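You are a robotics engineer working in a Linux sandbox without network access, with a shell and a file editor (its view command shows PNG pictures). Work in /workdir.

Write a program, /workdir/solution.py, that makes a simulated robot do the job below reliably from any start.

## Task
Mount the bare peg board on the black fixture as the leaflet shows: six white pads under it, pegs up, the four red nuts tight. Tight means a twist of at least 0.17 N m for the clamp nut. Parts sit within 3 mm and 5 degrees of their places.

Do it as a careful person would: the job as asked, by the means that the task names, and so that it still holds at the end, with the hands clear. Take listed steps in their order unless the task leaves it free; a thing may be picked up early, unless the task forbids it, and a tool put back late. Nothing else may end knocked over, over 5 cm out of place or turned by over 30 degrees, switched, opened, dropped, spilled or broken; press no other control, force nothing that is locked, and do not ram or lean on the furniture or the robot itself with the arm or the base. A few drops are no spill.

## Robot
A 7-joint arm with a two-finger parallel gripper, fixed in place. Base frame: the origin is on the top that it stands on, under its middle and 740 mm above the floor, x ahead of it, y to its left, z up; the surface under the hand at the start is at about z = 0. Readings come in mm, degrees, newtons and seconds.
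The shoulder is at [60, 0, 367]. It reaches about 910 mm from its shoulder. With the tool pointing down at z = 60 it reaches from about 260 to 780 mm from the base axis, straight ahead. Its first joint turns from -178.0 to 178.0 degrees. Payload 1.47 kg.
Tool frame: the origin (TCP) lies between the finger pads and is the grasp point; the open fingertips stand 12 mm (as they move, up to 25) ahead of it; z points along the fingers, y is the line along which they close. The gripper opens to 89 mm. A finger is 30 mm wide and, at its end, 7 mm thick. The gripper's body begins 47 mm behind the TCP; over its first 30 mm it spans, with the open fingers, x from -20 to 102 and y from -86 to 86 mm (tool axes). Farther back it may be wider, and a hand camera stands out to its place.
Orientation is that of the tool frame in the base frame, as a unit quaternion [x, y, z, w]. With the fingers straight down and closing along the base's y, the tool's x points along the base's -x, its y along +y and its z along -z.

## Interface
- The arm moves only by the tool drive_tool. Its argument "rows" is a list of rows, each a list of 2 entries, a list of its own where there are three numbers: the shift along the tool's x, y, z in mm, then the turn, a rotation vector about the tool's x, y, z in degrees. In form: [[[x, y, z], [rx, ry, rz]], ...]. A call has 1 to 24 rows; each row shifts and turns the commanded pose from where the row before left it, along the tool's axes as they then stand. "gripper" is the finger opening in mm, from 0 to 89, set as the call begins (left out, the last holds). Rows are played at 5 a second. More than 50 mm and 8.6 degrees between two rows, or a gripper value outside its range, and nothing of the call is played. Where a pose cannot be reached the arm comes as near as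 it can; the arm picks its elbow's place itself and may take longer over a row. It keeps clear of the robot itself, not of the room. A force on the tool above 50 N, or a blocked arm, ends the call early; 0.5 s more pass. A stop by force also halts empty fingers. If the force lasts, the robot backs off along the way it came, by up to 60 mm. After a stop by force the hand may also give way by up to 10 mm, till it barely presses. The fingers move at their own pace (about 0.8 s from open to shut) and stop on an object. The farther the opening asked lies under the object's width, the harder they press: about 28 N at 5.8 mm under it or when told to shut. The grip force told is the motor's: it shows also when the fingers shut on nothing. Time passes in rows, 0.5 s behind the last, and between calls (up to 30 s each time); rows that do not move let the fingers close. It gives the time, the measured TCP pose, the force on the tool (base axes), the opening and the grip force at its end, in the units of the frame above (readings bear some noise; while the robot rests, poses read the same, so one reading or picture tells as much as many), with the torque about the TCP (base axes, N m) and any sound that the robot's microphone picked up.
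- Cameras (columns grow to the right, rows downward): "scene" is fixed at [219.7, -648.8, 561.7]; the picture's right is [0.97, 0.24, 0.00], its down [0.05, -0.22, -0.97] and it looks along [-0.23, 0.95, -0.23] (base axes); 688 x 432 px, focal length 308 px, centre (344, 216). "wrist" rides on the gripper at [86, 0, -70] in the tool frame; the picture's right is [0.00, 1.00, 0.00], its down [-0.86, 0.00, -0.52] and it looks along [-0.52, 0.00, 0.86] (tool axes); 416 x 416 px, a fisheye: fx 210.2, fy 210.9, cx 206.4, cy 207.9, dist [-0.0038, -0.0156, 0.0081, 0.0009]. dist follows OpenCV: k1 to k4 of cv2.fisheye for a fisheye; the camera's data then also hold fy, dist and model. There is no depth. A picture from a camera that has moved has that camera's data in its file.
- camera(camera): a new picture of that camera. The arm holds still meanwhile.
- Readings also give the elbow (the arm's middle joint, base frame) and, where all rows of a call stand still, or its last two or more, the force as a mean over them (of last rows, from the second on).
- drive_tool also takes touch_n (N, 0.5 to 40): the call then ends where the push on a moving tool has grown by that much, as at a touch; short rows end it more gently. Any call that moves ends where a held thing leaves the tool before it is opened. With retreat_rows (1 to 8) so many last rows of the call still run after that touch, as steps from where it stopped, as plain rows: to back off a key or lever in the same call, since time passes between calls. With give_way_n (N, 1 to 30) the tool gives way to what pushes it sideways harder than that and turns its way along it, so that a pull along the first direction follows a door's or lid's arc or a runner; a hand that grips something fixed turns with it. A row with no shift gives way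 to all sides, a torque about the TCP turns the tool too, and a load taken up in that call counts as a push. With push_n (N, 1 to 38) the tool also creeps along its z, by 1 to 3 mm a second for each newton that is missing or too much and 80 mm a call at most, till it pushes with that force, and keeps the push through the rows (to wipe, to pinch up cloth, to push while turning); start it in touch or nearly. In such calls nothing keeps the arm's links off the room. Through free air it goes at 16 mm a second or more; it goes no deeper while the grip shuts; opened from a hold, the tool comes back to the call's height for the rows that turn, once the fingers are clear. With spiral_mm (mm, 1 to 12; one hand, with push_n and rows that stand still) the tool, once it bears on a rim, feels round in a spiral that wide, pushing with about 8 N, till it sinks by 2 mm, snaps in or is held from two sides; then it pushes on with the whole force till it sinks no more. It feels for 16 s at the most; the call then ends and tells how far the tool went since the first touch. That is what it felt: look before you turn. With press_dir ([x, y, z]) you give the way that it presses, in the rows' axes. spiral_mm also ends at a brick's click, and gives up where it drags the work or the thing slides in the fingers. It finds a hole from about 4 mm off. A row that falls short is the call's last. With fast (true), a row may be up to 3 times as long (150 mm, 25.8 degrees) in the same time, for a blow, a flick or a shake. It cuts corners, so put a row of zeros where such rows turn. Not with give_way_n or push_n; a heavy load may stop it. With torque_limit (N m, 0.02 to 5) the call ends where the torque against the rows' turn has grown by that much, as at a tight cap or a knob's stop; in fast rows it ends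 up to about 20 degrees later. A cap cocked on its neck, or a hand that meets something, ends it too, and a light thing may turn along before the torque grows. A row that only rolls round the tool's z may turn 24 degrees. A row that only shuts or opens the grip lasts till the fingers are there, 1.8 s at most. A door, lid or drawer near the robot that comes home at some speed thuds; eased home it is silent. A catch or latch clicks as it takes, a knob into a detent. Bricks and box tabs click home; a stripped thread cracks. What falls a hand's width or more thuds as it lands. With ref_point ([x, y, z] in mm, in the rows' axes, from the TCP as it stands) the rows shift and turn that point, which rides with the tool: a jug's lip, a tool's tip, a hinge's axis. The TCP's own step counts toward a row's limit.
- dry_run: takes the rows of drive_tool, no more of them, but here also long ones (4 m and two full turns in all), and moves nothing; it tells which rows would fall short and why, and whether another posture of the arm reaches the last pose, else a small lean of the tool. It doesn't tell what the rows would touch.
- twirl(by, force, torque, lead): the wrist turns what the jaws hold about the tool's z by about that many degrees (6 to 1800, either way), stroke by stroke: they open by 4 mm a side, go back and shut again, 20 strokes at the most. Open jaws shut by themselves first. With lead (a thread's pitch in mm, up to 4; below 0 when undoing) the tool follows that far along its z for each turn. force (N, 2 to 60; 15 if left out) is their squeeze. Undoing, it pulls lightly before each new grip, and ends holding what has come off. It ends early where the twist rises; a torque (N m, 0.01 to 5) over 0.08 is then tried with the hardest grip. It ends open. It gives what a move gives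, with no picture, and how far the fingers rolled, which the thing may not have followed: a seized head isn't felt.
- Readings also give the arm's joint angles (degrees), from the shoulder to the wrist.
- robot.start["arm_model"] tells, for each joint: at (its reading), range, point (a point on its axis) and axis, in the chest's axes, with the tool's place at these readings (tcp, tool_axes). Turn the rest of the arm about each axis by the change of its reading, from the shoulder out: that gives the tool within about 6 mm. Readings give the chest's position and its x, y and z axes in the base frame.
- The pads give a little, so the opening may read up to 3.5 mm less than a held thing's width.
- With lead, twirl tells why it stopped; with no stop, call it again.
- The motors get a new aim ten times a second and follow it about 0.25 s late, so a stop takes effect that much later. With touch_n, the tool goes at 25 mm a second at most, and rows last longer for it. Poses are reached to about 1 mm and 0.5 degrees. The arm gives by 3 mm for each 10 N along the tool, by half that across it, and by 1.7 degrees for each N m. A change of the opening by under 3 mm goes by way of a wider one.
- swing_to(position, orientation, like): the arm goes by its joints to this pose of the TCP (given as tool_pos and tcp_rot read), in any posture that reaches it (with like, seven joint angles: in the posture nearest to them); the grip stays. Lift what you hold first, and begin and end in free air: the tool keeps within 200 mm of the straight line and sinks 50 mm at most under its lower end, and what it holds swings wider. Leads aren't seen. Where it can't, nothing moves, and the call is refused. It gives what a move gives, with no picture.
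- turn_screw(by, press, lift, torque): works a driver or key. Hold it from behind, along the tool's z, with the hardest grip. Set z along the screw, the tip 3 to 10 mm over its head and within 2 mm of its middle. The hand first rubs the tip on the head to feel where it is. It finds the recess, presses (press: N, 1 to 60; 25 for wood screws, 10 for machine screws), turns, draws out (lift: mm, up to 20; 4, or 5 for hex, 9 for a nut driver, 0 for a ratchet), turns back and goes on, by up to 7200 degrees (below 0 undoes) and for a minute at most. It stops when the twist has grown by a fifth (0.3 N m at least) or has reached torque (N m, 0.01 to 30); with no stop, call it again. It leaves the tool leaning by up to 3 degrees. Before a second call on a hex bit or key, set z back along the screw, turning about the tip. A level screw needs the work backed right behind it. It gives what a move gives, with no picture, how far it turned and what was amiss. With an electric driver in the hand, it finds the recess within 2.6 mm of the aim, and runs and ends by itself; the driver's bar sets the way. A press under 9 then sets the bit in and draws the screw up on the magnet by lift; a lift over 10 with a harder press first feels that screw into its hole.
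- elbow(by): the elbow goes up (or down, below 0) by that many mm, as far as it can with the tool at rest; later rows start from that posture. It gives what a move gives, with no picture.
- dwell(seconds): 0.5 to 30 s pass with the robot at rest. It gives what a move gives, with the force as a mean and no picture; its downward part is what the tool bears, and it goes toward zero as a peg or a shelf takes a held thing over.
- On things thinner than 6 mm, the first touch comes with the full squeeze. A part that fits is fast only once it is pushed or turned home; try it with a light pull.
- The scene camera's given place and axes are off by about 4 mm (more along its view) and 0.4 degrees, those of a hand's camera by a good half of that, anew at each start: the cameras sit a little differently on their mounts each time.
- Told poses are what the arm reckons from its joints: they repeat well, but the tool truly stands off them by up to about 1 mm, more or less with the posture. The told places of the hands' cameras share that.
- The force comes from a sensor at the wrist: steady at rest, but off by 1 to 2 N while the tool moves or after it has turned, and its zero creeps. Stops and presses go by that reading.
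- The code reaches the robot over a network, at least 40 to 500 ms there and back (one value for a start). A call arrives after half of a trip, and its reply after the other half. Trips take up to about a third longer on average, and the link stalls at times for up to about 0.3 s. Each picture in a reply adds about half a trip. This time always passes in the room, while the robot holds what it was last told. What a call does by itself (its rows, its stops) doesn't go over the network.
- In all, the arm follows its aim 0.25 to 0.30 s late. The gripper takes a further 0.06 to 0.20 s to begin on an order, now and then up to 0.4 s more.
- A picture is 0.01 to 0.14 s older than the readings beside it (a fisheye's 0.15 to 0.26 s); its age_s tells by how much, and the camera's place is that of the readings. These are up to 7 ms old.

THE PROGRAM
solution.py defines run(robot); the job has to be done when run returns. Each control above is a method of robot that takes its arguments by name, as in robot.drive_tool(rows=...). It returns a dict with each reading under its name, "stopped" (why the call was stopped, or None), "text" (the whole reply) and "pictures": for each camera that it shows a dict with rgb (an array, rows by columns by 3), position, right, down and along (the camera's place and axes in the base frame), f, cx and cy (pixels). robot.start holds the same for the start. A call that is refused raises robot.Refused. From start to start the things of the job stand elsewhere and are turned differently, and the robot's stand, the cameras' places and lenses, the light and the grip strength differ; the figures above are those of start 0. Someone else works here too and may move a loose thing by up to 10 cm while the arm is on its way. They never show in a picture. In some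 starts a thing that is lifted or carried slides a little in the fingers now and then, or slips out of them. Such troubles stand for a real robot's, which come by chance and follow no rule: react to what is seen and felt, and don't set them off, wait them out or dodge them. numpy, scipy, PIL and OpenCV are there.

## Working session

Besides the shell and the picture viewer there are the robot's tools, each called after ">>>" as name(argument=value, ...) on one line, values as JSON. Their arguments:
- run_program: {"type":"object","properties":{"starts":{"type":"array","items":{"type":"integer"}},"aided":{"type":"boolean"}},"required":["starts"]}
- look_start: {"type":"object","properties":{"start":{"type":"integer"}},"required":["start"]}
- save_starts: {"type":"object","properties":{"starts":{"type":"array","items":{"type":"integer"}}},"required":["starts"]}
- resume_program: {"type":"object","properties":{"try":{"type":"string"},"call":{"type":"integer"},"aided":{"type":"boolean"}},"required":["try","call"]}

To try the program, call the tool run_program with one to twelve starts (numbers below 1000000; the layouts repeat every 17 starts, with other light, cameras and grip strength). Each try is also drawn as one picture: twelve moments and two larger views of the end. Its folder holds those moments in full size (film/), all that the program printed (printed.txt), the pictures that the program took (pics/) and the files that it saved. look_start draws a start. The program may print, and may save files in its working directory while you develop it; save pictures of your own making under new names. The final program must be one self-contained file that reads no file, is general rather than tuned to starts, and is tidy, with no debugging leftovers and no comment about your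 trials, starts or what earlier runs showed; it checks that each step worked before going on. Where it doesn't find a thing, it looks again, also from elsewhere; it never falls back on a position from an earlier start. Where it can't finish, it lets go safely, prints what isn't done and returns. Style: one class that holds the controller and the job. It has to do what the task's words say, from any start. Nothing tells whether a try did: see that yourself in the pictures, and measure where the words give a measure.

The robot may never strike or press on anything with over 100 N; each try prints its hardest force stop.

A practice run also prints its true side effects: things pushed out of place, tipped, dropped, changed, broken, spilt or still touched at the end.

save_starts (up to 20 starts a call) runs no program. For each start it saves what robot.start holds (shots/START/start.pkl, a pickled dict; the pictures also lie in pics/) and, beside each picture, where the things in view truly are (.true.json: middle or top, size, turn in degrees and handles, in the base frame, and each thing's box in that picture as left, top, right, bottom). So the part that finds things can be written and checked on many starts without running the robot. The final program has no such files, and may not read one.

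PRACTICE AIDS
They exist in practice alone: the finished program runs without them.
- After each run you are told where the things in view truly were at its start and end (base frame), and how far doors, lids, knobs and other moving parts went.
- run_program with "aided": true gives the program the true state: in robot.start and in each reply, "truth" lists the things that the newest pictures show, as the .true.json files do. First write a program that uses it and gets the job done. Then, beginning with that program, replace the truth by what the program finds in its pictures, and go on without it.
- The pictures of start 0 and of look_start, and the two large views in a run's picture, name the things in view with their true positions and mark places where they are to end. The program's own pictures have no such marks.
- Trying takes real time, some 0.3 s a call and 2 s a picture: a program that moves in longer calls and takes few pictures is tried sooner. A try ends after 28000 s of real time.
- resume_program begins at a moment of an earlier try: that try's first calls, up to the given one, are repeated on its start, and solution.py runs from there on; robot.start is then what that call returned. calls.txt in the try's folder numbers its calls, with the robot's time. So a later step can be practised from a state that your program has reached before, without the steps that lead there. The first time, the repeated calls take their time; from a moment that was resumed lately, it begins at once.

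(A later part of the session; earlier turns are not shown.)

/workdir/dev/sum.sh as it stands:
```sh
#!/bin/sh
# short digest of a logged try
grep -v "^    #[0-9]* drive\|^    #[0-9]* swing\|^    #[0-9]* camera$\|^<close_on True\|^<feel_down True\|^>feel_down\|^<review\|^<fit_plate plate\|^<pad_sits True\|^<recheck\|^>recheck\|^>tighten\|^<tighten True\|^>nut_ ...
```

>>> run_program(starts=[10,2,13,16,7], aided=true)

```text
start 10: the program ran to its end; ended at 1155 s after 327 calls; force stops 0; side effects: none; picture: runs/018_start10/film.png
truly, at the start (base frame, mm): spacer pad middle [577.0, 134.0, 7.0], turned 127.0 degrees; spacer pad middle [516.0, 103.0, 7.0], turned -177.0 degrees; spacer pad middle [345.0, 253.0, 7.0], turned -96.0 degrees; spacer pad middle [351.0, 343.0, 7.0], turned 30.0 degrees; spacer pad middle [514.0, 369.0, 7.0], turned 134.0 degrees; spacer pad middle [296.0, 431.0, 7.0], turned 141.0 degrees; bare peg board middle [835.0, 240.0, 47.0], turned 0.0 degrees; clamp nut middle [692.0, 326.0, 8.0], turned 18.0 degrees; clamp nut middle [793.0, 360.0, 8.0], turned 55.0 degrees; clamp nut middle [726.0, 156.0, 8.0], turned -171.0 degrees; clamp nut middle [411.0, 325.0, 8.0], turned -67.0 degrees
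truly, at the end (base frame, mm): spacer pad middle [476.0, 296.0, 19.0], turned 120.0 degrees; spacer pad middle [588.0, 240.0, 19.0], turned -180.0 degrees; spacer pad middle [477.0, 184.0, 19.0], turned -120.0 degrees; spacer pad middle [644.0, 296.0, 19.0], turned 0.0 degrees; spacer pad middle [532.0, 240.0, 19.0], turned 120.0 degrees; spacer pad middle [644.0, 184.0, 19.0], turned 60.0 degrees; bare peg board middle [560.0, 240.0, 26.0], turned 0.0 degrees; clamp nut middle [644.0, 184.0, 34.0], turned 9.0 degrees; clamp nut middle [476.0, 296.0, 34.0], turned 97.0 degrees; clamp nut middle [476.0, 184.0, 34.0], turned -143.0 degrees; clamp nut middle [644.0, 296.0, 34.0], turned -28.0 degrees; fixture leaflet middle [590.0, 524.0, 133.0], turned 0.0 degrees; four-stud bridge middle [170.0, 285.0, 12.0], turned 0.0 degrees; brown led block middle [170.0, 165.0, 13.0], turned 0.0 degrees
-28, 31, -25] stopped in row 12: the force on the tool changed by as much as was asked; the commanded po  
<feel_down True 
>tighten
    #310 twirl 0 {'by': 1200, 'force': 15, 'torque': 0.25, 'lead': 1.0} t=1045.0 p=[476.4, 295.4, 61.0] w=36.4 g=0.2 F=[-0.3, -1.3, -2.8] j=[64, 39, -28, 117, 35, 32, 171]  1140.0 
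    #311 drive 2 {'touch_n': 3} t=1046.2 p=[476.3, 295.6, 59.9] w=36.4 g=0.1 F=[0.1, -0.3, 0.1] j=[65, 40, -29, 116, 37, 33, 170]   
    #312 twirl 0 {'by': 1200, 'force': 15, 'torque': 0.25, 'lead': 1.0} t=1105.9 p=[476.8, 295.5, 58.5] w=35.2 g=0.1 F=[0.1, 0.0, 0.2] j=[66, 40, -30, 116, 38, 32, 170]  900.0 
    #313 drive 2 {'touch_n': 3} t=1107.1 p=[476.7, 295.6, 57.5] w=35.2 g=0.0 F=[0.4, -0.1, 0.0] j=[67, 41, -31, 116, 39, 33, 169]   
    #314 twirl 0 {'by': 1200, 'force': 15, 'torque': 0.25, 'lead': 1.0} t=1131.6 p=[476.5, 295.4, 57.7] w=35.2 g=0.1 F=[-0.2, 1.6, 3.6] j=[48, 36, -12, 118, 16, 27, 84] the twist at the wrist rose to the torque asked for 122.0 
<tighten True 
    #315 drive 5 {'gripper': 37.4} t=1133.5 p=[476.5, 295.3, 57.6] w=37.6 g=0.1 F=[-0.4, 1.8, 3.4] j=[48, 36, -12, 118, 16, 27, 84]   
    #316 drive 4  t=1135.1 p=[475.9, 295.0, 92.7] w=37.6 g=0.0 F=[-0.3, 2.2, 3.7] j=[49, 31, -14, 119, 14, 31, 85]   
>nut_is_down
    #317 drive 5 {'gripper': 0} t=1137.6 p=[476.0, 295.1, 92.6] w=0.0 g=20.2 F=[0.1, 2.0, 3.9] j=[49, 31, -14, 119, 14, 31, 85]   
    #318 drive 3  t=1139.1 p=[475.9, 295.2, 75.8] w=0.0 g=20.1 F=[-0.2, 1.5, 4.0] j=[49, 33, -13, 119, 15, 29, 84]   
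    #319 drive 18 {'touch_n': 2} t=1142.5 p=[476.2, 294.9, 66.7] w=0.0 g=20.2 F=[0.1, 0.2, -0.2] j=[48, 35, -12, 119, 16, 28, 84] stopped in row 13: the force on the tool changed by as much as was asked; the commanded po  
    #320 drive 5 {'gripper': 89} t=1145.4 p=[476.1, 294.9, 66.6] w=88.8 g=0.0 F=[-0.2, 1.1, -0.4] j=[48, 35, -12, 119, 16, 28, 84]   
    #321 drive 4  t=1147.0 p=[475.8, 295.2, 101.9] w=88.8 g=0.1 F=[-0.3, 0.8, -0.3] j=[50, 30, -14, 119, 14, 32, 86]   
<nut_is_down True 
>recheck_board
    #323 drive 14 {'gripper': 89} t=1151.0 p=[494.3, 207.8, 132.4] w=88.8 g=0.1 F=[-0.5, 1.4, 0.2] j=[24, 17, 1, 135, -1, 17, 1]   
    #325 camera
<locate_board True board [560.3 238.8  26.1] [-0.  0.  0.] 0.90
<recheck_board view 
<fit_plate None 
<board_sits True 
The board is mounted and its four nuts are tight.
>leave
    #327 drive 4 {'gripper': 89} t=1155.0 p=[560.7, 239.9, 200.7] w=88.8 g=0.1 F=[-0.1, 0.9, 0.5] j=[24, 24, 1, 106, -1, 49, 1]   
real seconds 1226

start 2: the program ran to its end; ended at 348 s after 201 calls; force stops 0; side effects: none; picture: runs/018_start2/film.png
truly, at the start (base frame, mm): spacer pad middle [286.0, 156.0, 7.0], turned -124.0 degrees; spacer pad middle [325.0, 61.0, 7.0], turned 0.0 degrees; spacer pad middle [275.0, 217.0, 7.0], turned 125.0 degrees; spacer pad middle [209.0, 322.0, 7.0], turned 37.0 degrees; spacer pad middle [500.0, 163.0, 7.0], turned 40.0 degrees; spacer pad middle [138.0, 460.0, 7.0], turned 32.0 degrees; bare peg board middle [685.0, 290.0, 47.0], turned 0.0 degrees; clamp nut middle [278.0, 372.0, 8.0], turned -175.0 degrees; clamp nut middle [90.0, 302.0, 8.0], turned -179.0 degrees; clamp nut middle [587.0, 251.0, 8.0], turned 50.0 degrees; clamp nut middle [577.0, 320.0, 8.0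], turned 89.0 degrees
truly, at the end (base frame, mm): spacer pad middle [286.0, 156.0, 7.0], turned -124.0 degrees; spacer pad middle [325.0, 61.0, 7.0], turned 0.0 degrees; spacer pad middle [275.0, 217.0, 7.0], turned 125.0 degrees; spacer pad middle [209.0, 322.0, 7.0], turned 37.0 degrees; spacer pad middle [500.0, 163.0, 7.0], turned 40.0 degrees; spacer pad middle [138.0, 460.0, 7.0], turned 32.0 degrees; bare peg board middle [685.0, 290.0, 47.0], turned 0.0 degrees; clamp nut middle [494.0, 346.0, 40.0], turned 28.0 degrees; clamp nut middle [90.0, 302.0, 8.0], turned -179.0 degrees; clamp nut middle [587.0, 251.0, 8.0], turned 50.0 degrees; clamp nut middle [577.0, 320.0, 8.0], turned 89.0 degrees; fixture leaflet middle [465.0, 573.0, 133.0], turned 1.0 degrees; four-stud bridge middle [20.0, 335.0, 12.0], turned 0.0 degrees; brown led block middle [20.0, 215.0, 13.0], turned 0.0 degrees
(326,60) p(139,459) p(210,322) n(577,319) p(500,162) n(611,129)
>pick nut
    #179 drive 3 {'gripper': 37.4} t=290.3 p=[611.0, 129.3, 75.8] w=37.2 g=0.1 F=[0.0, -0.4, -0.2] j=[-15, 46, 32, 103, -35, 41, 20]   
>close_on nut@[610.9 129.4   0. ] [610.9 129.4  30.4  15.    0.    0. ] 37.4
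    #180 drive 17 {'touch_n': 5} t=294.6 p=[610.4, 129.8, 30.5] w=37.2 g=0.0 F=[0.0, 0.2, 0.2] j=[-14, 52, 29, 101, -39, 37, 23]   
    #181 drive 5 {'gripper': 0} t=296.8 p=[610.5, 129.8, 30.7] w=23.2 g=28.3 F=[0.0, 0.1, 0.4] j=[-14, 52, 29, 101, -39, 37, 23]   
<close_on True 
    #183 drive 23  t=302.7 p=[494.9, 345.6, 79.6] w=23.2 g=28.2 F=[0.0, 0.0, 0.0] j=[-1, 50, 44, 104, -48, 46, -12]   
    #185 camera
<held_slide -0.3 
    #186 drive 2  t=305.5 p=[495.1, 345.7, 74.4] w=23.2 g=27.9 F=[0.1, 0.1, 0.3] j=[-1, 51, 44, 104, -48, 46, -11]   
>feel_down nut [494.6 345.6  63.2  80.    0.    0. ]
    #187 drive 14 {'touch_n': 6} t=308.6 p=[494.4, 345.6, 63.2] w=23.2 g=27.9 F=[-0.3, -0.8, 0.4] j=[0, 52, 43, 104, -49, 45, -11] stopped in row 11: the force on the tool changed by as much as was asked; the commanded po  
<feel_down True 
    #189 camera
    #190 twirl 0 {'by': 300, 'force': 15, 'torque': 0.25, 'lead': 1.0} t=329.0 p=[494.9, 345.2, 62.3] w=35.2 g=0.1 F=[-0.2, -0.1, -0.4] j=[34, 41, 4, 107, -5, 33, 82]  300.0 
twirl None
    #191 drive 5 {'gripper': 37.4} t=330.9 p=[494.9, 345.2, 62.3] w=37.6 g=0.0 F=[-0.2, 0.0, -0.5] j=[34, 41, 4, 107, -5, 33, 82]   
    #192 drive 4  t=332.6 p=[494.8, 345.4, 97.9] w=37.6 g=0.0 F=[-0.1, 0.1, -0.3] j=[34, 36, 5, 108, -4, 37, 82]   
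    #194 camera
>nut_is_down
    #195 drive 5 {'gripper': 0} t=336.4 p=[494.8, 345.4, 97.8] w=0.0 g=22.6 F=[-0.1, 0.1, -0.3] j=[34, 36, 5, 107, -4, 37, 82]   
    #196 drive 3  t=337.9 p=[495.3, 345.5, 75.3] w=0.0 g=23.1 F=[-0.3, 0.0, -0.4] j=[34, 39, 4, 107, -5, 35, 82]   
    #197 drive 18 {'touch_n': 2} t=339.9 p=[495.1, 345.5, 72.1] w=0.0 g=22.3 F=[-0.1, 0.1, 0.2] j=[34, 39, 4, 107, -5, 34, 82] stopped in row 6: the force on the tool changed by as much as was asked; the commanded pos  
    #198 drive 5 {'gripper': 89} t=342.6 p=[495.1, 345.3, 72.0] w=88.3 g=0.1 F=[0.1, 0.0, -0.2] j=[34, 39, 4, 107, -5, 34, 81]   
    #199 drive 4  t=344.2 p=[495.2, 345.2, 107.4] w=88.3 g=0.1 F=[0.2, 0.1, -0.1] j=[34, 35, 5, 108, -4, 38, 81]   
<nut_is_down False 
>leave
    #201 drive 13 {'gripper': 89} t=348.0 p=[410.6, 288.7, 199.7] w=88.8 g=0.1 F=[0.1, -0.2, -0.2] j=[18, 8, 21, 131, -5, 42, 4]   
real seconds 435

start 13: the program ran to its end; ended at 218 s after 141 calls; force stops 0; side effects: none; picture: runs/018_start13/film.png
truly, at the start (base frame, mm): spacer pad middle [292.0, 125.0, 7.0], turned -20.0 degrees; spacer pad middle [237.0, 15.0, 7.0], turned 165.0 degrees; spacer pad middle [457.0, 273.0, 7.0], turned -83.0 degrees; spacer pad middle [335.0, 199.0, 7.0], turned -172.0 degrees; spacer pad middle [526.0, 154.0, 7.0], turned 28.0 degrees; spacer pad middle [444.0, -132.0, 7.0], turned 0.0 degrees; bare peg board middle [216.0, -194.0, 47.0], turned -135.0 degrees; clamp nut middle [357.0, -171.0, 8.0], turned -111.0 degrees; clamp nut middle [587.0, 133.0, 8.0], turned -116.0 degrees; clamp nut middle [252.0, -275.0, 8.0], turned 146.0 degrees; clamp nut middle [173.0, -274.0, 8.0], turned 105.0 degrees; brown led block middle [633.0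, 329.0, 13.0], turned -135.0 degrees
truly, at the end (base frame, mm): spacer pad middle [430.0, 20.0, 19.0], turned -15.0 degrees; spacer pad middle [430.0, 99.0, 19.0], turned 45.0 degrees; bare peg board middle [216.0, -194.0, 47.0], turned -135.0 degrees; clamp nut middle [357.0, -171.0, 8.0], turned -111.0 degrees; clamp nut middle [587.0, 133.0, 8.0], turned -116.0 degrees; clamp nut middle [252.0, -275.0, 8.0], turned 146.0 degrees; clamp nut middle [173.0, -274.0, 8.0], turned 105.0 degrees; light switch rocker middle [413.0, -555.0, 453.0], turned to 7.0 degrees (shut -7.0, open 7.0)
truly, parts that move: light switch rocker turns from -7 (shut) to 7 (open) degrees: 7 at the start, 7 to 7 on the way, 7 at the end
 p=[308.5, -321.6, 26.5] w=46.1 g=0.0 F=[0.2, 0.2, 0.1] j=[-93, 38, 33, 135, -58, 23, 42]   
    #129 drive 4  t=207.7 p=[308.4, -321.5, 61.0] w=46.1 g=0.0 F=[-0.3, 0.1, 0.4] j=[-98, 32, 40, 138, -50, 26, 36]   
>inspect pad [ 309.6 -322.     0. ] [0. 0. 1.]
    #131 drive 4 {'gripper': 89} t=209.2 p=[265.0, -264.5, 115.9] w=88.3 g=0.0 F=[0.3, -0.4, 0.7] j=[-126, 5, 66, 163, -32, 6, 23]   
    #133 camera
<look view p(237,15) n(586,133) n(356,-171) p(308,-322) n(251,-275)
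    #135 drive 4 {'gripper': 89} t=211.9 p=[197.2, -317.7, 76.0] w=88.3 g=0.0 F=[0.4, -0.2, 0.5] j=[-101, 17, 20, 153, -73, 3, 57]   
    #137 camera
<look view p(237,15) n(586,133) n(356,-171) n(251,-275) p(308,-322)
    #139 drive 8 {'gripper': 89} t=217.0 p=[161.1, -367.8, 156.8] w=88.3 g=0.1 F=[0.0, -0.4, -0.6] j=[-112, -1, 39, 154, -16, 20, 51]   
CRASH Traceback (most recent call last):
  File "solution.py", line 1357, in run
    try: PegBoardJob(_Proxy(robot)).run()
         ~~~~~~~~~~~~~~~~~~~~~~~~~~~~~~^^
  File "solution.py", line 1399, in _run
    else: _full(self)
          ~~~~~^^^^^^
  File "solution.py", line 415, in run
    step()
    ~~~~^^
  File "solution.py", line 1111, in mount_pads
    self.thread_on(PAD, place)
    ~~~~~~~~~~~~~~^^^^^^^^^^^^
  File "solution.py", line 1338, in g
    r = f(self, *a, **k)
  File "solution.py", line 1080, in thread_on
    self.fetch(kind)
    ~~~~~~~~~~^^^^^^
  File "solution.py", line 1045, in fetch
    self.inspect(kind, astray.point, astray.axis)
    ~~~~~~~~~~~~^^^^^^^^^^^^^^^^^^^^^^^^^^^^^^^^^
  File "solution.py", line 1338, in g
    r = f(self, *a, **k)
  File "solution.py", line 887, in inspect
    views = [self.look() for shift in circle(3) * 60 if self.stand_before(guess + shift, (150, 190, 230))]
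             ~~~~~~~~~^^
  File "solution.py", line 1338, in g
    r = f(self, *a, **k)
  File "solution.py", line 736, in look
    view = self.snap()
  File "solution.py", line 647, in snap
    view = self.view_from(self.robot.camera(camera=camera)["pictures"][camera])
                          ~~~~~~~~~~~~~~~~~^^^^^^^^^^^^^^^
  File "solution.py", line 1318, in call
    elif name == 'camera': print(f'    #{s.n} camera', *[f"{t['name'][-3:]}{t['centre']} yaw {t['yaw']} TILT {t['tilt']}" for t in o.get('truth') or [] if t['tilt'] > 2])
                                                                                                                                                           ~^^^^^^^^
KeyError: 'tilt'

real seconds 311

start 16: the program ran to its end; ended at 1103 s after 348 calls; force stops 0; side effects: none; picture: runs/018_start16/film.png
truly, at the start (base frame, mm): spacer pad middle [275.0, 41.0, 7.0], turned 28.0 degrees; spacer pad middle [173.0, 83.0, 7.0], turned -54.0 degrees; spacer pad middle [203.0, 237.0, 7.0], turned -130.0 degrees; spacer pad middle [158.0, 518.0, 7.0], turned -103.0 degrees; spacer pad middle [401.0, 145.0, 7.0], turned 89.0 degrees; spacer pad middle [408.0, 413.0, 7.0], turned 48.0 degrees; bare peg board middle [685.0, 290.0, 47.0], turned 0.0 degrees; clamp nut middle [161.0, 350.0, 8.0], turned 145.0 degrees; clamp nut middle [288.0, 407.0, 8.0], turned -130.0 degrees; clamp nut middle [476.0, 164.0, 8.0], turned -50.0 degrees; clamp nut middle [211.0, 355.0, 8.0], turned -31.0 degrees; brown led block middle [20.0, 215.0, 13.0], turned 0.0 degrees
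truly, at the end (base frame, mm): spacer pad middle [326.0, 233.0, 19.0], turned 60.0 degrees; spacer pad middle [326.0, 345.0, 19.0], turned -60.0 degrees; spacer pad middle [382.0, 290.0, 19.0], turned -180.0 degrees; spacer pad middle [494.0, 234.0, 19.0], turned 180.0 degrees; spacer pad middle [438.0, 290.0, 19.0], turned 120.0 degrees; spacer pad middle [494.0, 346.0, 19.0], turned -180.0 degrees; bare peg board middle [409.0, 289.0, 26.0], turned 0.0 degrees; clamp nut middle [494.0, 234.0, 34.0], turned 120.0 degrees; clamp nut middle [326.0, 234.0, 34.0], turned -142.0 degrees; clamp nut middle [494.0, 346.0, 34.0], turned -3.0 degrees; clamp nut middle [326.0, 346.0, 34.0], turned -33.0 degrees; fixture leaflet middle [458.0, 567.0, 133.0], turned -1.0 degrees; four-stud bridge middle [20.0, 335.0, 12.0], turned 0.0 degrees; brown led block middle [20.0, 215.0, 13.0], turned 0.0 degrees
 camera
<held_slide 0.5 
    #331 drive 2  t=939.6 p=[494.2, 232.6, 74.4] w=23.2 g=27.9 F=[0.2, -0.1, 0.1] j=[19, 31, 9, 123, -10, 27, -35]   
>feel_down nut [495.  233.7  63.4  70.    0.    0. ]
    #332 drive 14 {'touch_n': 6} t=942.4 p=[494.0, 232.7, 63.7] w=23.2 g=27.8 F=[-0.4, -0.1, 0.1] j=[19, 32, 9, 123, -11, 25, -34] stopped in row 10: the force on the tool changed by as much as was asked; the commanded po  
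<feel_down True 
>tighten
    #333 twirl 0 {'by': 1200, 'force': 15, 'torque': 0.25, 'lead': 1.0} t=1004.2 p=[494.3, 233.8, 60.6] w=35.2 g=0.0 F=[-0.5, 0.1, -0.2] j=[63, 39, -33, 120, 41, 32, 170]  1140.0 
    #334 drive 2 {'touch_n': 3} t=1005.2 p=[494.3, 233.8, 60.6] w=35.2 g=0.1 F=[0.0, 0.0, 0.0] j=[63, 39, -33, 120, 41, 32, 170]   
    #335 twirl 0 {'by': 1200, 'force': 15, 'torque': 0.25, 'lead': 1.0} t=1081.8 p=[494.1, 233.7, 57.8] w=35.2 g=0.0 F=[0.4, 0.0, 0.0] j=[46, 34, -16, 122, 23, 25, 94] the twist at the wrist rose to the torque asked for 1035.0 
<tighten True 
    #336 drive 5 {'gripper': 37.4} t=1083.4 p=[494.1, 233.7, 57.7] w=37.6 g=0.1 F=[0.4, 0.0, 0.1] j=[46, 34, -16, 122, 23, 25, 94]   
    #337 drive 4  t=1084.9 p=[493.3, 232.6, 93.0] w=37.6 g=0.1 F=[0.4, -0.1, 0.2] j=[48, 29, -19, 124, 20, 29, 96]   
>nut_is_down
    #338 drive 5 {'gripper': 0} t=1086.9 p=[493.4, 232.6, 93.0] w=0.0 g=22.3 F=[0.4, -0.1, 0.0] j=[48, 29, -19, 124, 20, 29, 96]   
    #339 drive 3  t=1088.2 p=[493.3, 233.5, 75.0] w=0.0 g=22.9 F=[0.4, -0.2, 0.2] j=[47, 32, -17, 123, 21, 27, 95]   
    #340 drive 18 {'touch_n': 2} t=1091.4 p=[493.8, 233.7, 66.7] w=0.0 g=23.0 F=[-0.2, -0.1, 0.5] j=[46, 33, -17, 123, 22, 26, 94] stopped in row 13: the force on the tool changed by as much as was asked; the commanded po  
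    #341 drive 5 {'gripper': 89} t=1093.9 p=[494.3, 233.9, 66.4] w=88.8 g=0.0 F=[-0.2, 0.2, 0.0] j=[46, 33, -16, 123, 22, 26, 94]   
    #342 drive 4  t=1095.3 p=[493.4, 232.4, 101.9] w=88.8 g=0.1 F=[-0.3, 0.1, -0.2] j=[48, 28, -19, 124, 19, 30, 96]   
<nut_is_down True 
>recheck_board
    #344 drive 19 {'gripper': 89} t=1100.1 p=[354.1, 243.5, 131.9] w=88.8 g=0.1 F=[0.3, 0.0, 0.0] j=[40, 4, 0, 156, -1, 10, 1]   
    #346 camera
<locate_board True board [410.  289.   25.9] [ 0.4  0.2 -0.3] 0.90
<recheck_board view 
<fit_plate None 
<board_sits True 
The board is mounted and its four nuts are tight.
>leave
    #348 drive 4 {'gripper': 89} t=1103.4 p=[411.4, 290.6, 200.6] w=88.8 g=0.0 F=[0.0, 0.1, -0.1] j=[39, 8, 0, 130, 0, 42, 0]   
real seconds 1201

start 7: the program ran to its end; ended at 1031 s after 297 calls; force stops 0; side effects: none; picture: runs/018_start7/film.png
truly, at the start (base frame, mm): spacer pad middle [594.0, 68.0, 7.0], turned -170.0 degrees; spacer pad middle [340.0, 209.0, 7.0], turned 173.0 degrees; spacer pad middle [325.0, 338.0, 7.0], turned 90.0 degrees; spacer pad middle [415.0, 35.0, 7.0], turned -145.0 degrees; spacer pad middle [467.0, 358.0, 7.0], turned 161.0 degrees; spacer pad middle [325.0, 282.0, 7.0], turned 37.0 degrees; bare peg board middle [835.0, 240.0, 47.0], turned 0.0 degrees; clamp nut middle [723.0, 323.0, 8.0], turned 120.0 degrees; clamp nut middle [708.0, 202.0, 8.0], turned -50.0 degrees; clamp nut middle [690.0, 135.0, 8.0], turned -177.0 degrees; clamp nut middle [482.0, 96.0, 8.0], turned 50.0 degrees; brown led block middle [170.0, 165.0, 13.0], turned 0.0 degrees; three-stud bridge middle [115.0, 165.0, 12.0], turned 0.0 degrees; four-stud bridge middle [170.0, 285.0, 12.0], turned 0.0 degrees
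truly, at the end (base frame, mm): spacer pad middle [588.0, 240.0, 19.0], turned -120.0 degrees; spacer pad middle [644.0, 295.0, 19.0], turned -180.0 degrees; spacer pad middle [476.0, 183.0, 19.0], turned 60.0 degrees; spacer pad middle [532.0, 240.0, 19.0], turned -120.0 degrees; spacer pad middle [644.0, 184.0, 19.0], turned -60.0 degrees; spacer pad middle [476.0, 296.0, 19.0], turned 0.0 degrees; bare peg board middle [559.0, 239.0, 26.0], turned 0.0 degrees; clamp nut middle [644.0, 184.0, 34.0], turned 140.0 degrees; clamp nut middle [476.0, 184.0, 34.0], turned -28.0 degrees; clamp nut middle [476.0, 296.0, 34.0], turned -89.0 degrees; clamp nut middle [644.0, 296.0, 34.0], turned 86.0 degrees; fixture leaflet middle [595.0, 520.0, 133.0], turned 2.0 degrees; four-stud bridge middle [170.0, 285.0, 12.0], turned 0.0 degrees; brown led block middle [170.0, 165.0, 13.0], turned 0.0 degrees
era
<held_slide 0.3 
    #280 drive 2  t=864.9 p=[643.5, 184.3, 74.7] w=24.5 g=21.9 F=[-0.2, 0.4, 0.4] j=[7, 48, 12, 91, -14, 42, -34]   
>feel_down nut [643.6 184.7  63.1  60.    0.    0. ]
    #281 drive 14 {'touch_n': 6} t=868.0 p=[643.9, 184.1, 63.1] w=24.5 g=21.8 F=[0.3, -0.5, 0.5] j=[8, 50, 12, 90, -14, 41, -34] stopped in row 12: the force on the tool changed by as much as was asked; the commanded po  
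<feel_down True 
>tighten
    #282 twirl 0 {'by': 1200, 'force': 15, 'torque': 0.25, 'lead': 1.0} t=931.0 p=[644.6, 184.2, 60.0] w=37.4 g=0.2 F=[-1.0, 1.4, 3.5] j=[41, 54, -29, 89, 34, 45, 158]  1120.0 
    #283 drive 2 {'touch_n': 3} t=932.0 p=[644.5, 184.2, 60.0] w=37.4 g=0.1 F=[0.2, -0.1, -0.1] j=[41, 54, -29, 89, 34, 45, 158]   
    #284 twirl 0 {'by': 1200, 'force': 15, 'torque': 0.25, 'lead': 1.0} t=1008.9 p=[643.8, 184.5, 57.2] w=35.7 g=0.1 F=[0.9, -0.9, -2.2] j=[33, 51, -19, 91, 24, 41, 109] the twist at the wrist rose to the torque asked for 1044.0 
<tighten True 
    #285 drive 5 {'gripper': 37.4} t=1010.5 p=[643.8, 184.4, 57.2] w=37.4 g=0.0 F=[1.1, -1.0, -2.2] j=[33, 51, -19, 91, 24, 41, 109]   
    #286 drive 4  t=1011.9 p=[643.2, 183.8, 92.2] w=37.4 g=0.1 F=[0.8, -0.6, -2.3] j=[34, 47, -20, 92, 22, 44, 110]   
>nut_is_down
    #287 drive 5 {'gripper': 0} t=1014.2 p=[643.1, 183.9, 92.1] w=0.0 g=17.6 F=[0.6, -0.7, -2.2] j=[34, 47, -20, 92, 22, 44, 110]   
    #288 drive 3  t=1015.4 p=[643.4, 183.8, 75.6] w=0.0 g=17.6 F=[0.7, -0.9, -2.1] j=[34, 49, -20, 92, 23, 43, 109]   
    #289 drive 18 {'touch_n': 2} t=1018.6 p=[643.9, 184.1, 67.2] w=0.0 g=17.7 F=[0.1, 0.4, 0.5] j=[33, 50, -19, 91, 23, 42, 109] stopped in row 13: the force on the tool changed by as much as was asked; the commanded po  
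    #290 drive 5 {'gripper': 89} t=1021.1 p=[643.6, 184.6, 67.3] w=88.9 g=0.1 F=[0.1, 0.2, -0.1] j=[34, 50, -19, 91, 23, 42, 109]   
    #291 drive 4  t=1022.5 p=[642.7, 183.6, 102.1] w=88.9 g=0.1 F=[0.1, 0.2, -0.1] j=[34, 46, -21, 92, 22, 45, 110]   
<nut_is_down True 
>recheck_board
    #293 drive 21 {'gripper': 89} t=1027.5 p=[492.7, 208.8, 131.5] w=88.9 g=0.1 F=[0.8, -0.7, -2.0] j=[21, 17, 4, 136, -4, 17, 4]   
    #295 camera
<locate_board True board [558.4 240.   25.8] [ 0.   0.2 -0.1] 0.93
<recheck_board view 
<fit_plate None 
<board_sits True 
The board is mounted and its four nuts are tight.
>leave
    #297 drive 4 {'gripper': 89} t=1030.6 p=[559.6, 240.6, 199.7] w=88.9 g=0.1 F=[0.6, -0.5, -1.8] j=[21, 24, 5, 107, -3, 49, 2]   
real seconds 1161
```

```bash
cd /workdir; sed -i "s/if t\['tilt'\] > 2/if t.get('tilt', 0) > 2/" dev/log.py; dev/sum.sh runs/018_start13 | head -70; echo; echo ======10; dev/sum.sh runs/018_start10 140
```

```text
<locate_board True board [ 215.2 -194.7   46.8] [44.9 -0.2  0.2] 0.96
>thread_on pad (28, 0)
<look view n(586,133) p(237,15) p(457,271) p(526,153) p(443,-132) n(356,-171) p(292,124) p(334,198)
>close_on pad@[291.7 124.4   0. ] [291.7 124.4  26.7   9.9   0.    0. ] 45.0
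<held_slide -0.5 
>thread_on pad (-28, 0)
<look view n(586,133) p(237,15) p(457,271) p(526,153) p(443,-132) n(356,-171) p(335,199)
>close_on pad@[334.5 199.    0. ] [334.5 199.   26.7  39.1   0.    0. ] 45.0
<held_slide 1.0 
<look view n(586,133) p(237,15) p(457,271) p(526,153) p(443,-132) n(356,-171)
>thread_on pad (84, 56)
<look view p(237,15) p(457,271) p(443,-132) n(356,-171) p(526,153) n(586,133)
>close_on pad@[525.8 153.3   0. ] [525.8 153.3  26.7 358.3   0.    0. ] 45.0
<held_slide 0.3 
>thread_on pad (-84, -56)
<look view p(237,15) p(443,-132) n(356,-171) n(586,133) p(457,272)
>close_on pad@[456.7 272.4   0. ] [456.7 272.4  26.7   5.6   0.    0. ] 45.0
<held_slide -0.5 
>thread_on pad (-84, 56)
<look view p(237,15) n(586,133) p(443,-132) n(356,-171)
>close_on pad@[ 443.2 -131.8    0. ] [ 443.2 -131.8   26.7  139.3    0.     0. ] 45.0
  travel FAILED [310.6 -20.   75.2 374.9   0.    0. ]
>set_aside
>inspect pad [ 309.6 -322.     0. ] [0. 0. 1.]
<look view p(237,15) n(586,133) n(356,-171) p(308,-322) n(251,-275)
<look view p(237,15) n(586,133) n(356,-171) n(251,-275) p(308,-322)
CRASH Traceback (most recent call last):
  File "solution.py", line 1357, in run
    try: PegBoardJob(_Proxy(robot)).run()
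         ~~~~~~~~~~~~~~~~~~~~~~~~~~~~~~^^
  File "solution.py", line 1399, in _run
    else: _full(self)
          ~~~~~^^^^^^
  File "solution.py", line 415, in run
    step()
    ~~~~^^
  File "solution.py", line 1111, in mount_pads
    self.thread_on(PAD, place)
    ~~~~~~~~~~~~~~^^^^^^^^^^^^
  File "solution.py", line 1338, in g
    r = f(self, *a, **k)
  File "solution.py", line 1080, in thread_on
    self.fetch(kind)
    ~~~~~~~~~~^^^^^^
  File "solution.py", line 1045, in fetch
    self.inspect(kind, astray.point, astray.axis)
    ~~~~~~~~~~~~^^^^^^^^^^^^^^^^^^^^^^^^^^^^^^^^^
  File "solution.py", line 1338, in g
    r = f(self, *a, **k)
  File "solution.py", line 887, in inspect
    views = [self.look() for shift in circle(3) * 60 if self.stand_before(guess + shift, (150, 190, 230))]
             ~~~~~~~~~^^
  File "solution.py", line 1338, in g
    r = f(self, *a, **k)
  File "solution.py", line 736, in look
    view = self.snap()
  File "solution.py", line 647, in snap
    view = self.view_from(self.robot.camera(camera=camera)["pictures"][camera])
                          ~~~~~~~~~~~~~~~~~^^^^^^^^^^^^^^^
  File "solution.py", line 1318, in call
    elif name == 'camera': print(f'    #" for t in o.get('truth') or [] if t['tilt'] > 2])
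                                                                                                                                                           ~^^^^^^^^
KeyError: 'tilt'

real seconds 311

======10
<locate_board True board [835.4 238.8  46.6] [-0.1 -0.1 -0.2] 0.80
>thread_on pad (28, 0)
<look view p(577,134) n(727,155) p(517,102) p(297,431) n(692,325) p(345,253) p(352,342) n(412,325) n(793,359) p(515,369)
>close_on pad@[514.6 369.1   0. ] [514.6 369.1  26.7  44.6   0.    0. ] 45.0
<held_slide 0.3 
>thread_on pad (-28, 0)
<look view n(727,155) p(297,431) n(692,325) p(345,253) p(352,342) n(412,325) n(793,359) p(517,103) p(577,134)
>close_on pad@[516.7 102.6   0. ] [516.7 102.6  26.7  32.4   0.    0. ] 45.0
<held_slide -0.2 
<look view n(727,155) p(297,431) n(692,325) p(345,253) p(352,342) n(412,325) n(793,359) p(577,134)
>thread_on pad (84, 56)
<look view n(727,155) p(297,431) n(692,325) n(793,359) p(577,134) p(345,253) p(352,342) n(412,324)
>close_on pad@[345.3 252.9   0. ] [345.3 252.9  26.7  54.5   0.    0. ] 45.0
<held_slide -0.3 
>thread_on pad (-84, -56)
<look view n(727,155) n(692,325) n(793,359) p(577,134) p(351,343) p(297,430) n(412,325)
>close_on pad@[351.3 342.8   0. ] [351.3 342.8  26.7  59.8   0.    0. ] 45.0
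<held_slide 0.2 
>thread_on pad (-84, 56)
<look view n(727,155) n(692,325) n(793,359) p(577,134) n(412,325) p(296,430)
>close_on pad@[296.2 430.2   0. ] [296.2 430.2  26.7 110.9   0.    0. ] 45.0
<held_slide 0.8 
>thread_on pad (84, -56)
<look view n(692,325) n(793,359) n(412,325) p(577,134) n(727,156)
>close_on pad@[576.9 133.8   0. ] [576.9 133.8  26.7  87.9   0.    0. ] 39.0
>set_aside
>inspect pad [581.3  62.3   0. ] [ 0. -0.  1.]
<look view n(692,325) n(793,359) n(412,325) n(727,156) p(582,62)
>close_on pad@[581.7  62.2   0. ] [581.7  62.2  26.7  29.4   0.    0. ] 45.0
<held_slide 0.5 
<look view n(692,325) n(793,359) n(412,325) n(727,156)
<locate_board True board [835.4 239.1  46.7] [-0.1 -0.  -0.2] 0.80
>grip_board board [560.5 239.3  26. ] [-0.1  0.   0. ] 0.00
<locate_board True board [835.3 238.9  47.1] [-0.1  0.2  0. ] 0.74
<grip_board True 
>set_board board [560.5 239.3  26. ] [-0.1  0.   0. ] 0.00
<locate_board True board [559.9 237.5  63. ] [ 0.   0.2 -0.1] 0.81
<locate_board True board [560.5 238.3  49.2] [ 0.  -0.1  0.1] 0.86
<locate_board True board [560.2 239.1  25.9] [-0.   0.1 -0. ] 1.01
<board_sits True 
>thread_on nut (84, 56)
<look view n(692,325) n(793,359) n(412,325) n(727,156)
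>close_on nut@[726.9 156.    0. ] [726.9 156.   30.4  15.    0.    0. ] 37.4
<held_slide -0.2 
    #206 twirl 0  t=419.2 p=[476.4, 183.6, 62.1] w=37.6 g=0.1 F=[0.1, -2.2, -4.0]   1140.0 
    #208 twirl 0  t=481.6 p=[476.5, 184.1, 58.8] w=37.6 g=0.0 F=[-0.1, 0.1, -0.6]   900.0 
    #210 twirl 0  t=507.2 p=[476.4, 184.1, 56.4] w=37.2 g=0.1 F=[0.1, 2.1, 4.5]  the twist at the wrist rose to the torque asked for 126.0 
<nut_is_down True 
>thread_on nut (-84, -56)
<look view n(692,325) n(793,359) n(412,324)
>close_on nut@[411.6 324.4   0. ] [411.6 324.4  30.4  15.    0.    0. ] 37.4
<held_slide 0.3 
    #232 twirl 0  t=609.5 p=[644.1, 295.1, 60.5] w=37.6 g=0.0 F=[0.4, -1.9, -2.7]   1120.0 
    #234 twirl 0  t=671.6 p=[643.9, 294.7, 57.2] w=37.2 g=0.1 F=[-0.2, 0.1, 0.3]   900.0 
    #236 twirl 0  t=697.3 p=[644.0, 295.6, 57.0] w=35.2 g=0.0 F=[-0.1, 1.3, 2.1]  the twist at the wrist rose to the torque asked for 146.0 
<nut_is_down True 
>thread_on nut (-84, 56)
<look view n(692,325) n(793,359)
>close_on nut@[692.3 325.    0. ] [692.2 324.9  29.5  30.   12.    0. ] 37.4
>set_aside
>inspect nut [681.3  62.3   0. ] [ 0. -0.  1.]
<look view n(793,359) n(680,62)
>close_on nut@[680.2  62.    0. ] [680.2  62.   30.4   0.    0.    0. ] 37.4
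<held_slide -0.8 
    #271 twirl 0  t=826.4 p=[644.5, 183.4, 61.2] w=37.2 g=0.0 F=[0.4, -1.9, -3.7]   1120.0 
    #273 twirl 0  t=887.3 p=[643.0, 183.0, 58.6] w=35.2 g=0.0 F=[0.5, -0.4, 0.7]   900.0 
    #275 twirl 0  t=913.1 p=[644.2, 183.6, 57.6] w=35.2 g=0.0 F=[-0.3, 1.7, 1.5]  the twist at the wrist rose to the torque asked for 139.0 
<nut_is_down True 
>thread_on nut (84, -56)
<look view n(793,359)
>close_on nut@[792.9 359.3   0. ] [788.1 356.5  30.6  30.   42.    0. ] 37.4
>set_aside
>inspect nut [681.3  62.3   0. ] [0. 0. 1.]
<look view n(682,62)
>close_on nut@[681.7  62.3   0. ] [681.7  62.3  30.4   0.    0.    0. ] 37.4
<held_slide -0.0 
    #310 twirl 0  t=1045.0 p=[476.4, 295.4, 61.0] w=36.4 g=0.2 F=[-0.3, -1.3, -2.8]   1140.0 
    #312 twirl 0  t=1105.9 p=[476.8, 295.5, 58.5] w=35.2 g=0.1 F=[0.1, 0.0, 0.2]   900.0 
    #314 twirl 0  t=1131.6 p=[476.5, 295.4, 57.7] w=35.2 g=0.1 F=[-0.2, 1.6, 3.6]  the twist at the wrist rose to the torque asked for 122.0
<nut_is_down True 
<locate_board True board [560.3 238.8  26.1] [-0.  0.  0.] 0.90
<fit_plate None 
<board_sits True 
The board is mounted and its four nuts are tight.
>leave
real seconds 1226
```

```bash
cd /workdir; echo ======16; dev/sum.sh runs/018_start16 140; echo ======7; dev/sum.sh runs/018_start7 140
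```

```text
======16
>unwind
<locate_board True board [686.1 289.5  46.8] [-0.   0.1  0. ] 0.78
>thread_on pad (28, 0)
<look view p(409,412) n(162,349) n(212,354) n(289,407) p(276,41) p(204,237) p(402,145) n(477,164)
>close_on pad@[401.9 144.5   0. ] [401.9 144.5  26.7 359.6   0.    0. ] 45.0
<held_slide 0.0 
>thread_on pad (-28, 0)
<look view p(409,412) n(289,407) p(276,41) n(477,164) p(204,237) n(162,349) n(212,354)
>close_on pad@[203.6 237.    0. ] [203.6 237.   26.7  80.3   0.    0. ] 45.0
<held_slide 1.0 
<look view p(409,412) n(289,407) p(276,41) n(477,164) n(162,349) n(212,354)
>thread_on pad (84, 56)
<look view p(276,41) n(477,164) n(162,349) n(212,354) p(409,412) n(288,407)
>close_on pad@[408.7 412.    0. ] [408.7 412.   26.7 256.5   0.    0. ] 45.0
<held_slide 0.0 
>thread_on pad (-84, -56)
<look view n(477,164) n(162,349) n(212,354) n(288,407) p(277,41)
>close_on pad@[276.7  40.7   0. ] [276.8  40.7  29.3 358.6 -12.    0. ] 45.0
>set_aside
>inspect pad [366.1  48.5   0. ] [-0. -0.  1.]
<look view n(477,164) n(162,349) n(212,354) n(288,407) p(365,48)
<look view n(162,349) n(212,354) n(288,407) p(365,48) n(476,164)
>close_on pad@[365.2  48.3   0. ] [365.2  48.3  26.7 356.3   0.    0. ] 45.0
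<held_slide -0.2 
>thread_on pad (-84, 56)
>search pad
>inspect pad [338.1 128.5   0. ]
<look view n(162,349) n(212,354) n(288,407) n(476,164)
>inspect pad [186.1 132.5   0. ]
<look view n(162,349) n(212,354) n(288,407) n(476,164) p(174,83)
<look view n(162,349) n(212,354) n(288,407) n(476,164) p(174,82)
>close_on pad@[174.2  82.3   0. ] [175.4  83.2  30.9  36.5 -32.    0. ] 45.0
>set_aside
>inspect pad [346.1 108.5   0. ] [-0. -0.  1.]
<look view n(162,349) n(212,354) n(288,407) n(476,164) p(346,108)
<look view n(162,349) n(212,354) n(288,407) p(347,108) n(477,164)
>close_on pad@[346.6 108.1   0. ] [346.6 108.1  26.7  22.5   0.    0. ] 45.0
<held_slide 0.0 
>thread_on pad (84, -56)
>search pad
>inspect pad [294.1 176.5   0. ]
<look view n(162,349) n(212,354) n(288,407) n(477,164)
>inspect pad [182.1 432.5   0. ]
<look view n(162,349) n(212,354) n(288,407) n(477,164) p(159,517)
<look view n(162,349) n(212,354) n(288,407) n(477,164) p(159,517)
<look view n(162,349) n(212,354) n(288,407) n(477,164) p(159,518)
<look view n(162,349) n(212,354) n(477,164) p(159,518) n(289,407)
  fit_cylinder [286.1 496.5  10. ] -> [304.3 490.2  67.6] [  2.  98. -20.] 0.41
<look view n(162,349) n(212,354) n(477,164) n(289,407) p(159,518)
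>close_on pad@[159.2 517.8   0. ] [159.2 517.8  26.7 107.2   0.    0. ] 45.0
<held_slide 1.3 
<look view n(162,349) n(212,354) n(477,164) n(289,407)
<locate_board True board [686.1 289.5  47.1] [ 0. -0. -0.] 0.79
>grip_board board [411.1 289.8  26. ] [-0.  0.  0.] 0.00
<locate_board True board [686.1 289.3  47.2] [0.  0.3 0. ] 0.71
<grip_board True 
>set_board board [411.1 289.8  26. ] [-0.  0.  0.] 0.00
<locate_board True board [412.4 289.6  62.1] [ 0.5 -0.2  0.3] 0.83
<locate_board True board [411.6 288.8  49.1] [-0.1  0.  -0.5] 0.89
<locate_board True board [410.1 289.4  25.8] [ 0.5  0.2 -0.2] 0.98
<fit_plate None 
<board_sits True 
>thread_on nut (84, 56)
<look view n(162,349) n(212,354) n(289,407) n(477,164)
>close_on nut@[476.9 164.3   0. ] [476.9 164.3  30.4  15.    0.    0. ] 37.4
<held_slide -1.5 
    #261 twirl 0  t=476.6 p=[494.2, 346.0, 59.7] w=35.2 g=0.0 F=[-0.2, -0.1, -0.4]   1130.0 
    #263 twirl 0  t=555.0 p=[494.1, 345.5, 57.8] w=35.2 g=0.2 F=[0.3, 0.1, 0.0]  the twist at the wrist rose to the torque asked for 1043.0 
<nut_is_down True 
>thread_on nut (-84, -56)
<look view n(162,349) n(212,354) n(289,407)
>close_on nut@[288.7 407.3   0. ] [288.7 407.3  30.4  75.    0.    0. ] 37.4
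<held_slide 0.5 
    #285 twirl 0  t=652.5 p=[326.6, 234.4, 60.6] w=35.2 g=0.1 F=[-0.4, -0.4, 0.1]   1140.0 
    #287 twirl 0  t=731.5 p=[326.4, 235.1, 56.6] w=35.2 g=0.2 F=[0.7, 0.2, -0.3]  the twist at the wrist rose to the torque asked for 1036.0
<nut_is_down True 
>thread_on nut (-84, 56)
<look view n(162,349) n(212,355)
>close_on nut@[211.7 354.7   0. ] [211.7 354.7  30.4  75.    0.    0. ] 37.4
<held_slide -1.0 
    #309 twirl 0  t=828.6 p=[326.4, 345.6, 60.5] w=35.2 g=0.1 F=[-0.5, 0.1, 0.0]   1140.0 
    #311 twirl 0  t=906.0 p=[326.4, 345.9, 57.5] w=35.2 g=0.1 F=[0.4, 0.2, 0.1]  the twist at the wrist rose to the torque asked for 1036.0 
<nut_is_down True 
>thread_on nut (84, -56)
<look view n(162,349)
>close_on nut@[161.6 349.5   0. ] [161.6 349.5  30.4  75.    0.    0. ] 37.4
<held_slide 0.5 
    #333 twirl 0  t=1004.2 p=[494.3, 233.8, 60.6] w=35.2 g=0.0 F=[-0.5, 0.1, -0.2]   1140.0 
    #335 twirl 0  t=1081.8 p=[494.1, 233.7, 57.8] w=35.2 g=0.0 F=[0.4, 0.0, 0.0]  the twist at the wrist rose to the torque asked for 1035.0
<nut_is_down True 
<locate_board True board [410.  289.   25.9] [ 0.4  0.2 -0.3] 0.90
<fit_plate None 
<board_sits True 
The board is mounted and its four nuts are tight.
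>leave
real seconds 1201
======7
<locate_board True board [834.3 240.7  47.2] [-0.   0.   0.3] 0.79
>thread_on pad (28, 0)
<look view p(324,282) p(324,338) p(467,359) n(723,323) n(482,97) n(708,203) p(415,36) p(339,210) p(594,69) n(689,136)
>close_on pad@[593.9  68.8   0. ] [593.9  68.8  26.7 340.    0.    0. ] 45.0
<held_slide -0.0 
>thread_on pad (-28, 0)
<look view p(324,282) p(324,338) p(467,359) n(723,323) n(708,203) p(339,210) n(689,136) p(415,36) n(481,96)
>close_on pad@[415.2  35.8   0. ] [415.2  35.8  26.7   5.1   0.    0. ] 45.0
<held_slide 0.3 
<look view p(324,282) p(324,338) p(467,359) n(723,323) n(708,203) p(339,210) n(689,136) n(481,96)
>thread_on pad (84, 56)
<look view p(467,359) n(723,323) n(708,203) n(689,136) n(481,96) p(324,338) p(324,282) p(339,210)
>close_on pad@[339.5 210.3   0. ] [339.5 210.3  26.7  22.5   0.    0. ] 45.0
<held_slide -0.5 
>thread_on pad (-84, -56)
<look view n(723,323) n(708,203) n(689,136) n(481,96) p(324,282) p(467,359) p(324,339)
>close_on pad@[324.3 338.5   0. ] [324.3 338.5  26.7  60.2   0.    0. ] 45.0
<held_slide -2.3 
>thread_on pad (-84, 56)
<look view n(723,323) n(708,203) n(689,136) n(481,96) p(467,359) p(324,283)
>close_on pad@[324.5 282.7   0. ] [324.5 282.7  26.7  66.7   0.    0. ] 45.0
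<held_slide -3.2 
>thread_on pad (84, -56)
<look view n(723,323) n(708,203) n(689,136) n(481,96) p(467,359)
>close_on pad@[466.8 358.7   0. ] [466.8 358.7  26.7 250.6   0.    0. ] 45.0
<held_slide -0.2 
<look view n(723,323) n(708,203) n(689,136) n(481,96)
<locate_board True board [834.4 240.8  47.1] [0.  0.1 0.1] 0.80
>grip_board board [559.5 240.6  26. ] [0. 0. 0.] 0.00
<locate_board True board [834.6 240.5  47.4] [0.  0.2 0.1] 0.72
<grip_board True 
>set_board board [559.5 240.6  26. ] [0. 0. 0.] 0.00
<locate_board True board [558.6 240.2  62.7] [ 0.5  0.1 -0. ] 0.84
<locate_board True board [558.5 240.   48.5] [ 0.   0.4 -0. ] 0.89
<locate_board True board [558.6 240.1  25.7] [ 0.1  0.  -0.1] 1.03
<fit_plate None 
<board_sits True 
>thread_on nut (84, 56)
<look view n(723,323) n(708,203) n(689,136) n(481,97)
>close_on nut@[481.5  96.8   0. ] [481.5  96.8  30.4  15.    0.    0. ] 37.4
<held_slide 0.5 
    #195 twirl 0  t=361.0 p=[644.2, 296.4, 60.5] w=37.1 g=0.1 F=[-1.1, 0.9, 2.4]   1120.0 
    #197 twirl 0  t=421.9 p=[644.0, 296.8, 57.8] w=36.4 g=0.0 F=[0.1, 0.1, -0.1]   900.0 
    #199 twirl 0  t=446.9 p=[644.0, 295.6, 56.7] w=35.7 g=0.0 F=[1.1, -1.1, -2.7]  the twist at the wrist rose to the torque asked for 147.0
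<nut_is_down True 
>thread_on nut (-84, -56)
<look view n(689,136) n(722,324) n(708,203)
>close_on nut@[707.6 203.3   0. ] [707.6 203.3  30.4  15.    0.    0. ] 37.4
<held_slide 1.0 
    #221 twirl 0  t=543.2 p=[475.5, 184.3, 59.3] w=35.7 g=0.0 F=[-2.0, 1.6, 4.2]   1140.0 
    #223 twirl 0  t=628.2 p=[475.9, 184.2, 55.4] w=35.7 g=0.1 F=[1.6, -1.4, -3.8]  the twist at the wrist rose to the torque asked for 1048.
<nut_is_down True 
>thread_on nut (-84, 56)
<look view n(722,324) n(689,136)
>close_on nut@[689.2 136.1   0. ] [689.2 136.1  30.4 330.    0.    0. ] 37.4
<held_slide 0.5 
    #245 twirl 0  t=726.8 p=[475.9, 296.4, 60.2] w=36.4 g=0.1 F=[-0.8, 0.7, 3.2]   1140.0 
    #247 twirl 0  t=811.4 p=[475.8, 295.2, 57.3] w=35.7 g=0.1 F=[0.9, -1.1, -3.1]  the twist at the wrist rose to the torque asked for 1023.
<nut_is_down True 
>thread_on nut (84, -56)
<look view n(723,324)
>close_on nut@[722.8 323.7   0. ] [722.6 323.6  29.5  30.   12.    0. ] 37.4
>set_aside
>inspect nut [678.   63.6   0. ] [-0. -0.  1.]
<look view n(678,64)
>close_on nut@[678.2  63.8   0. ] [678.2  63.8  30.4   0.    0.    0. ] 37.4
<held_slide 0.3 
    #282 twirl 0  t=931.0 p=[644.6, 184.2, 60.0] w=37.4 g=0.2 F=[-1.0, 1.4, 3.5]   1120.0 
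    #284 twirl 0  t=1008.9 p=[643.8, 184.5, 57.2] w=35.7 g=0.1 F=[0.9, -0.9, -2.2]  the twist at the wrist rose to the torque asked for 1044
<nut_is_down True 
<locate_board True board [558.4 240.   25.8] [ 0.   0.2 -0.1] 0.93
<fit_plate None 
<board_sits True 
The board is mounted and its four nuts are tight.
>leave
real seconds 1161
```

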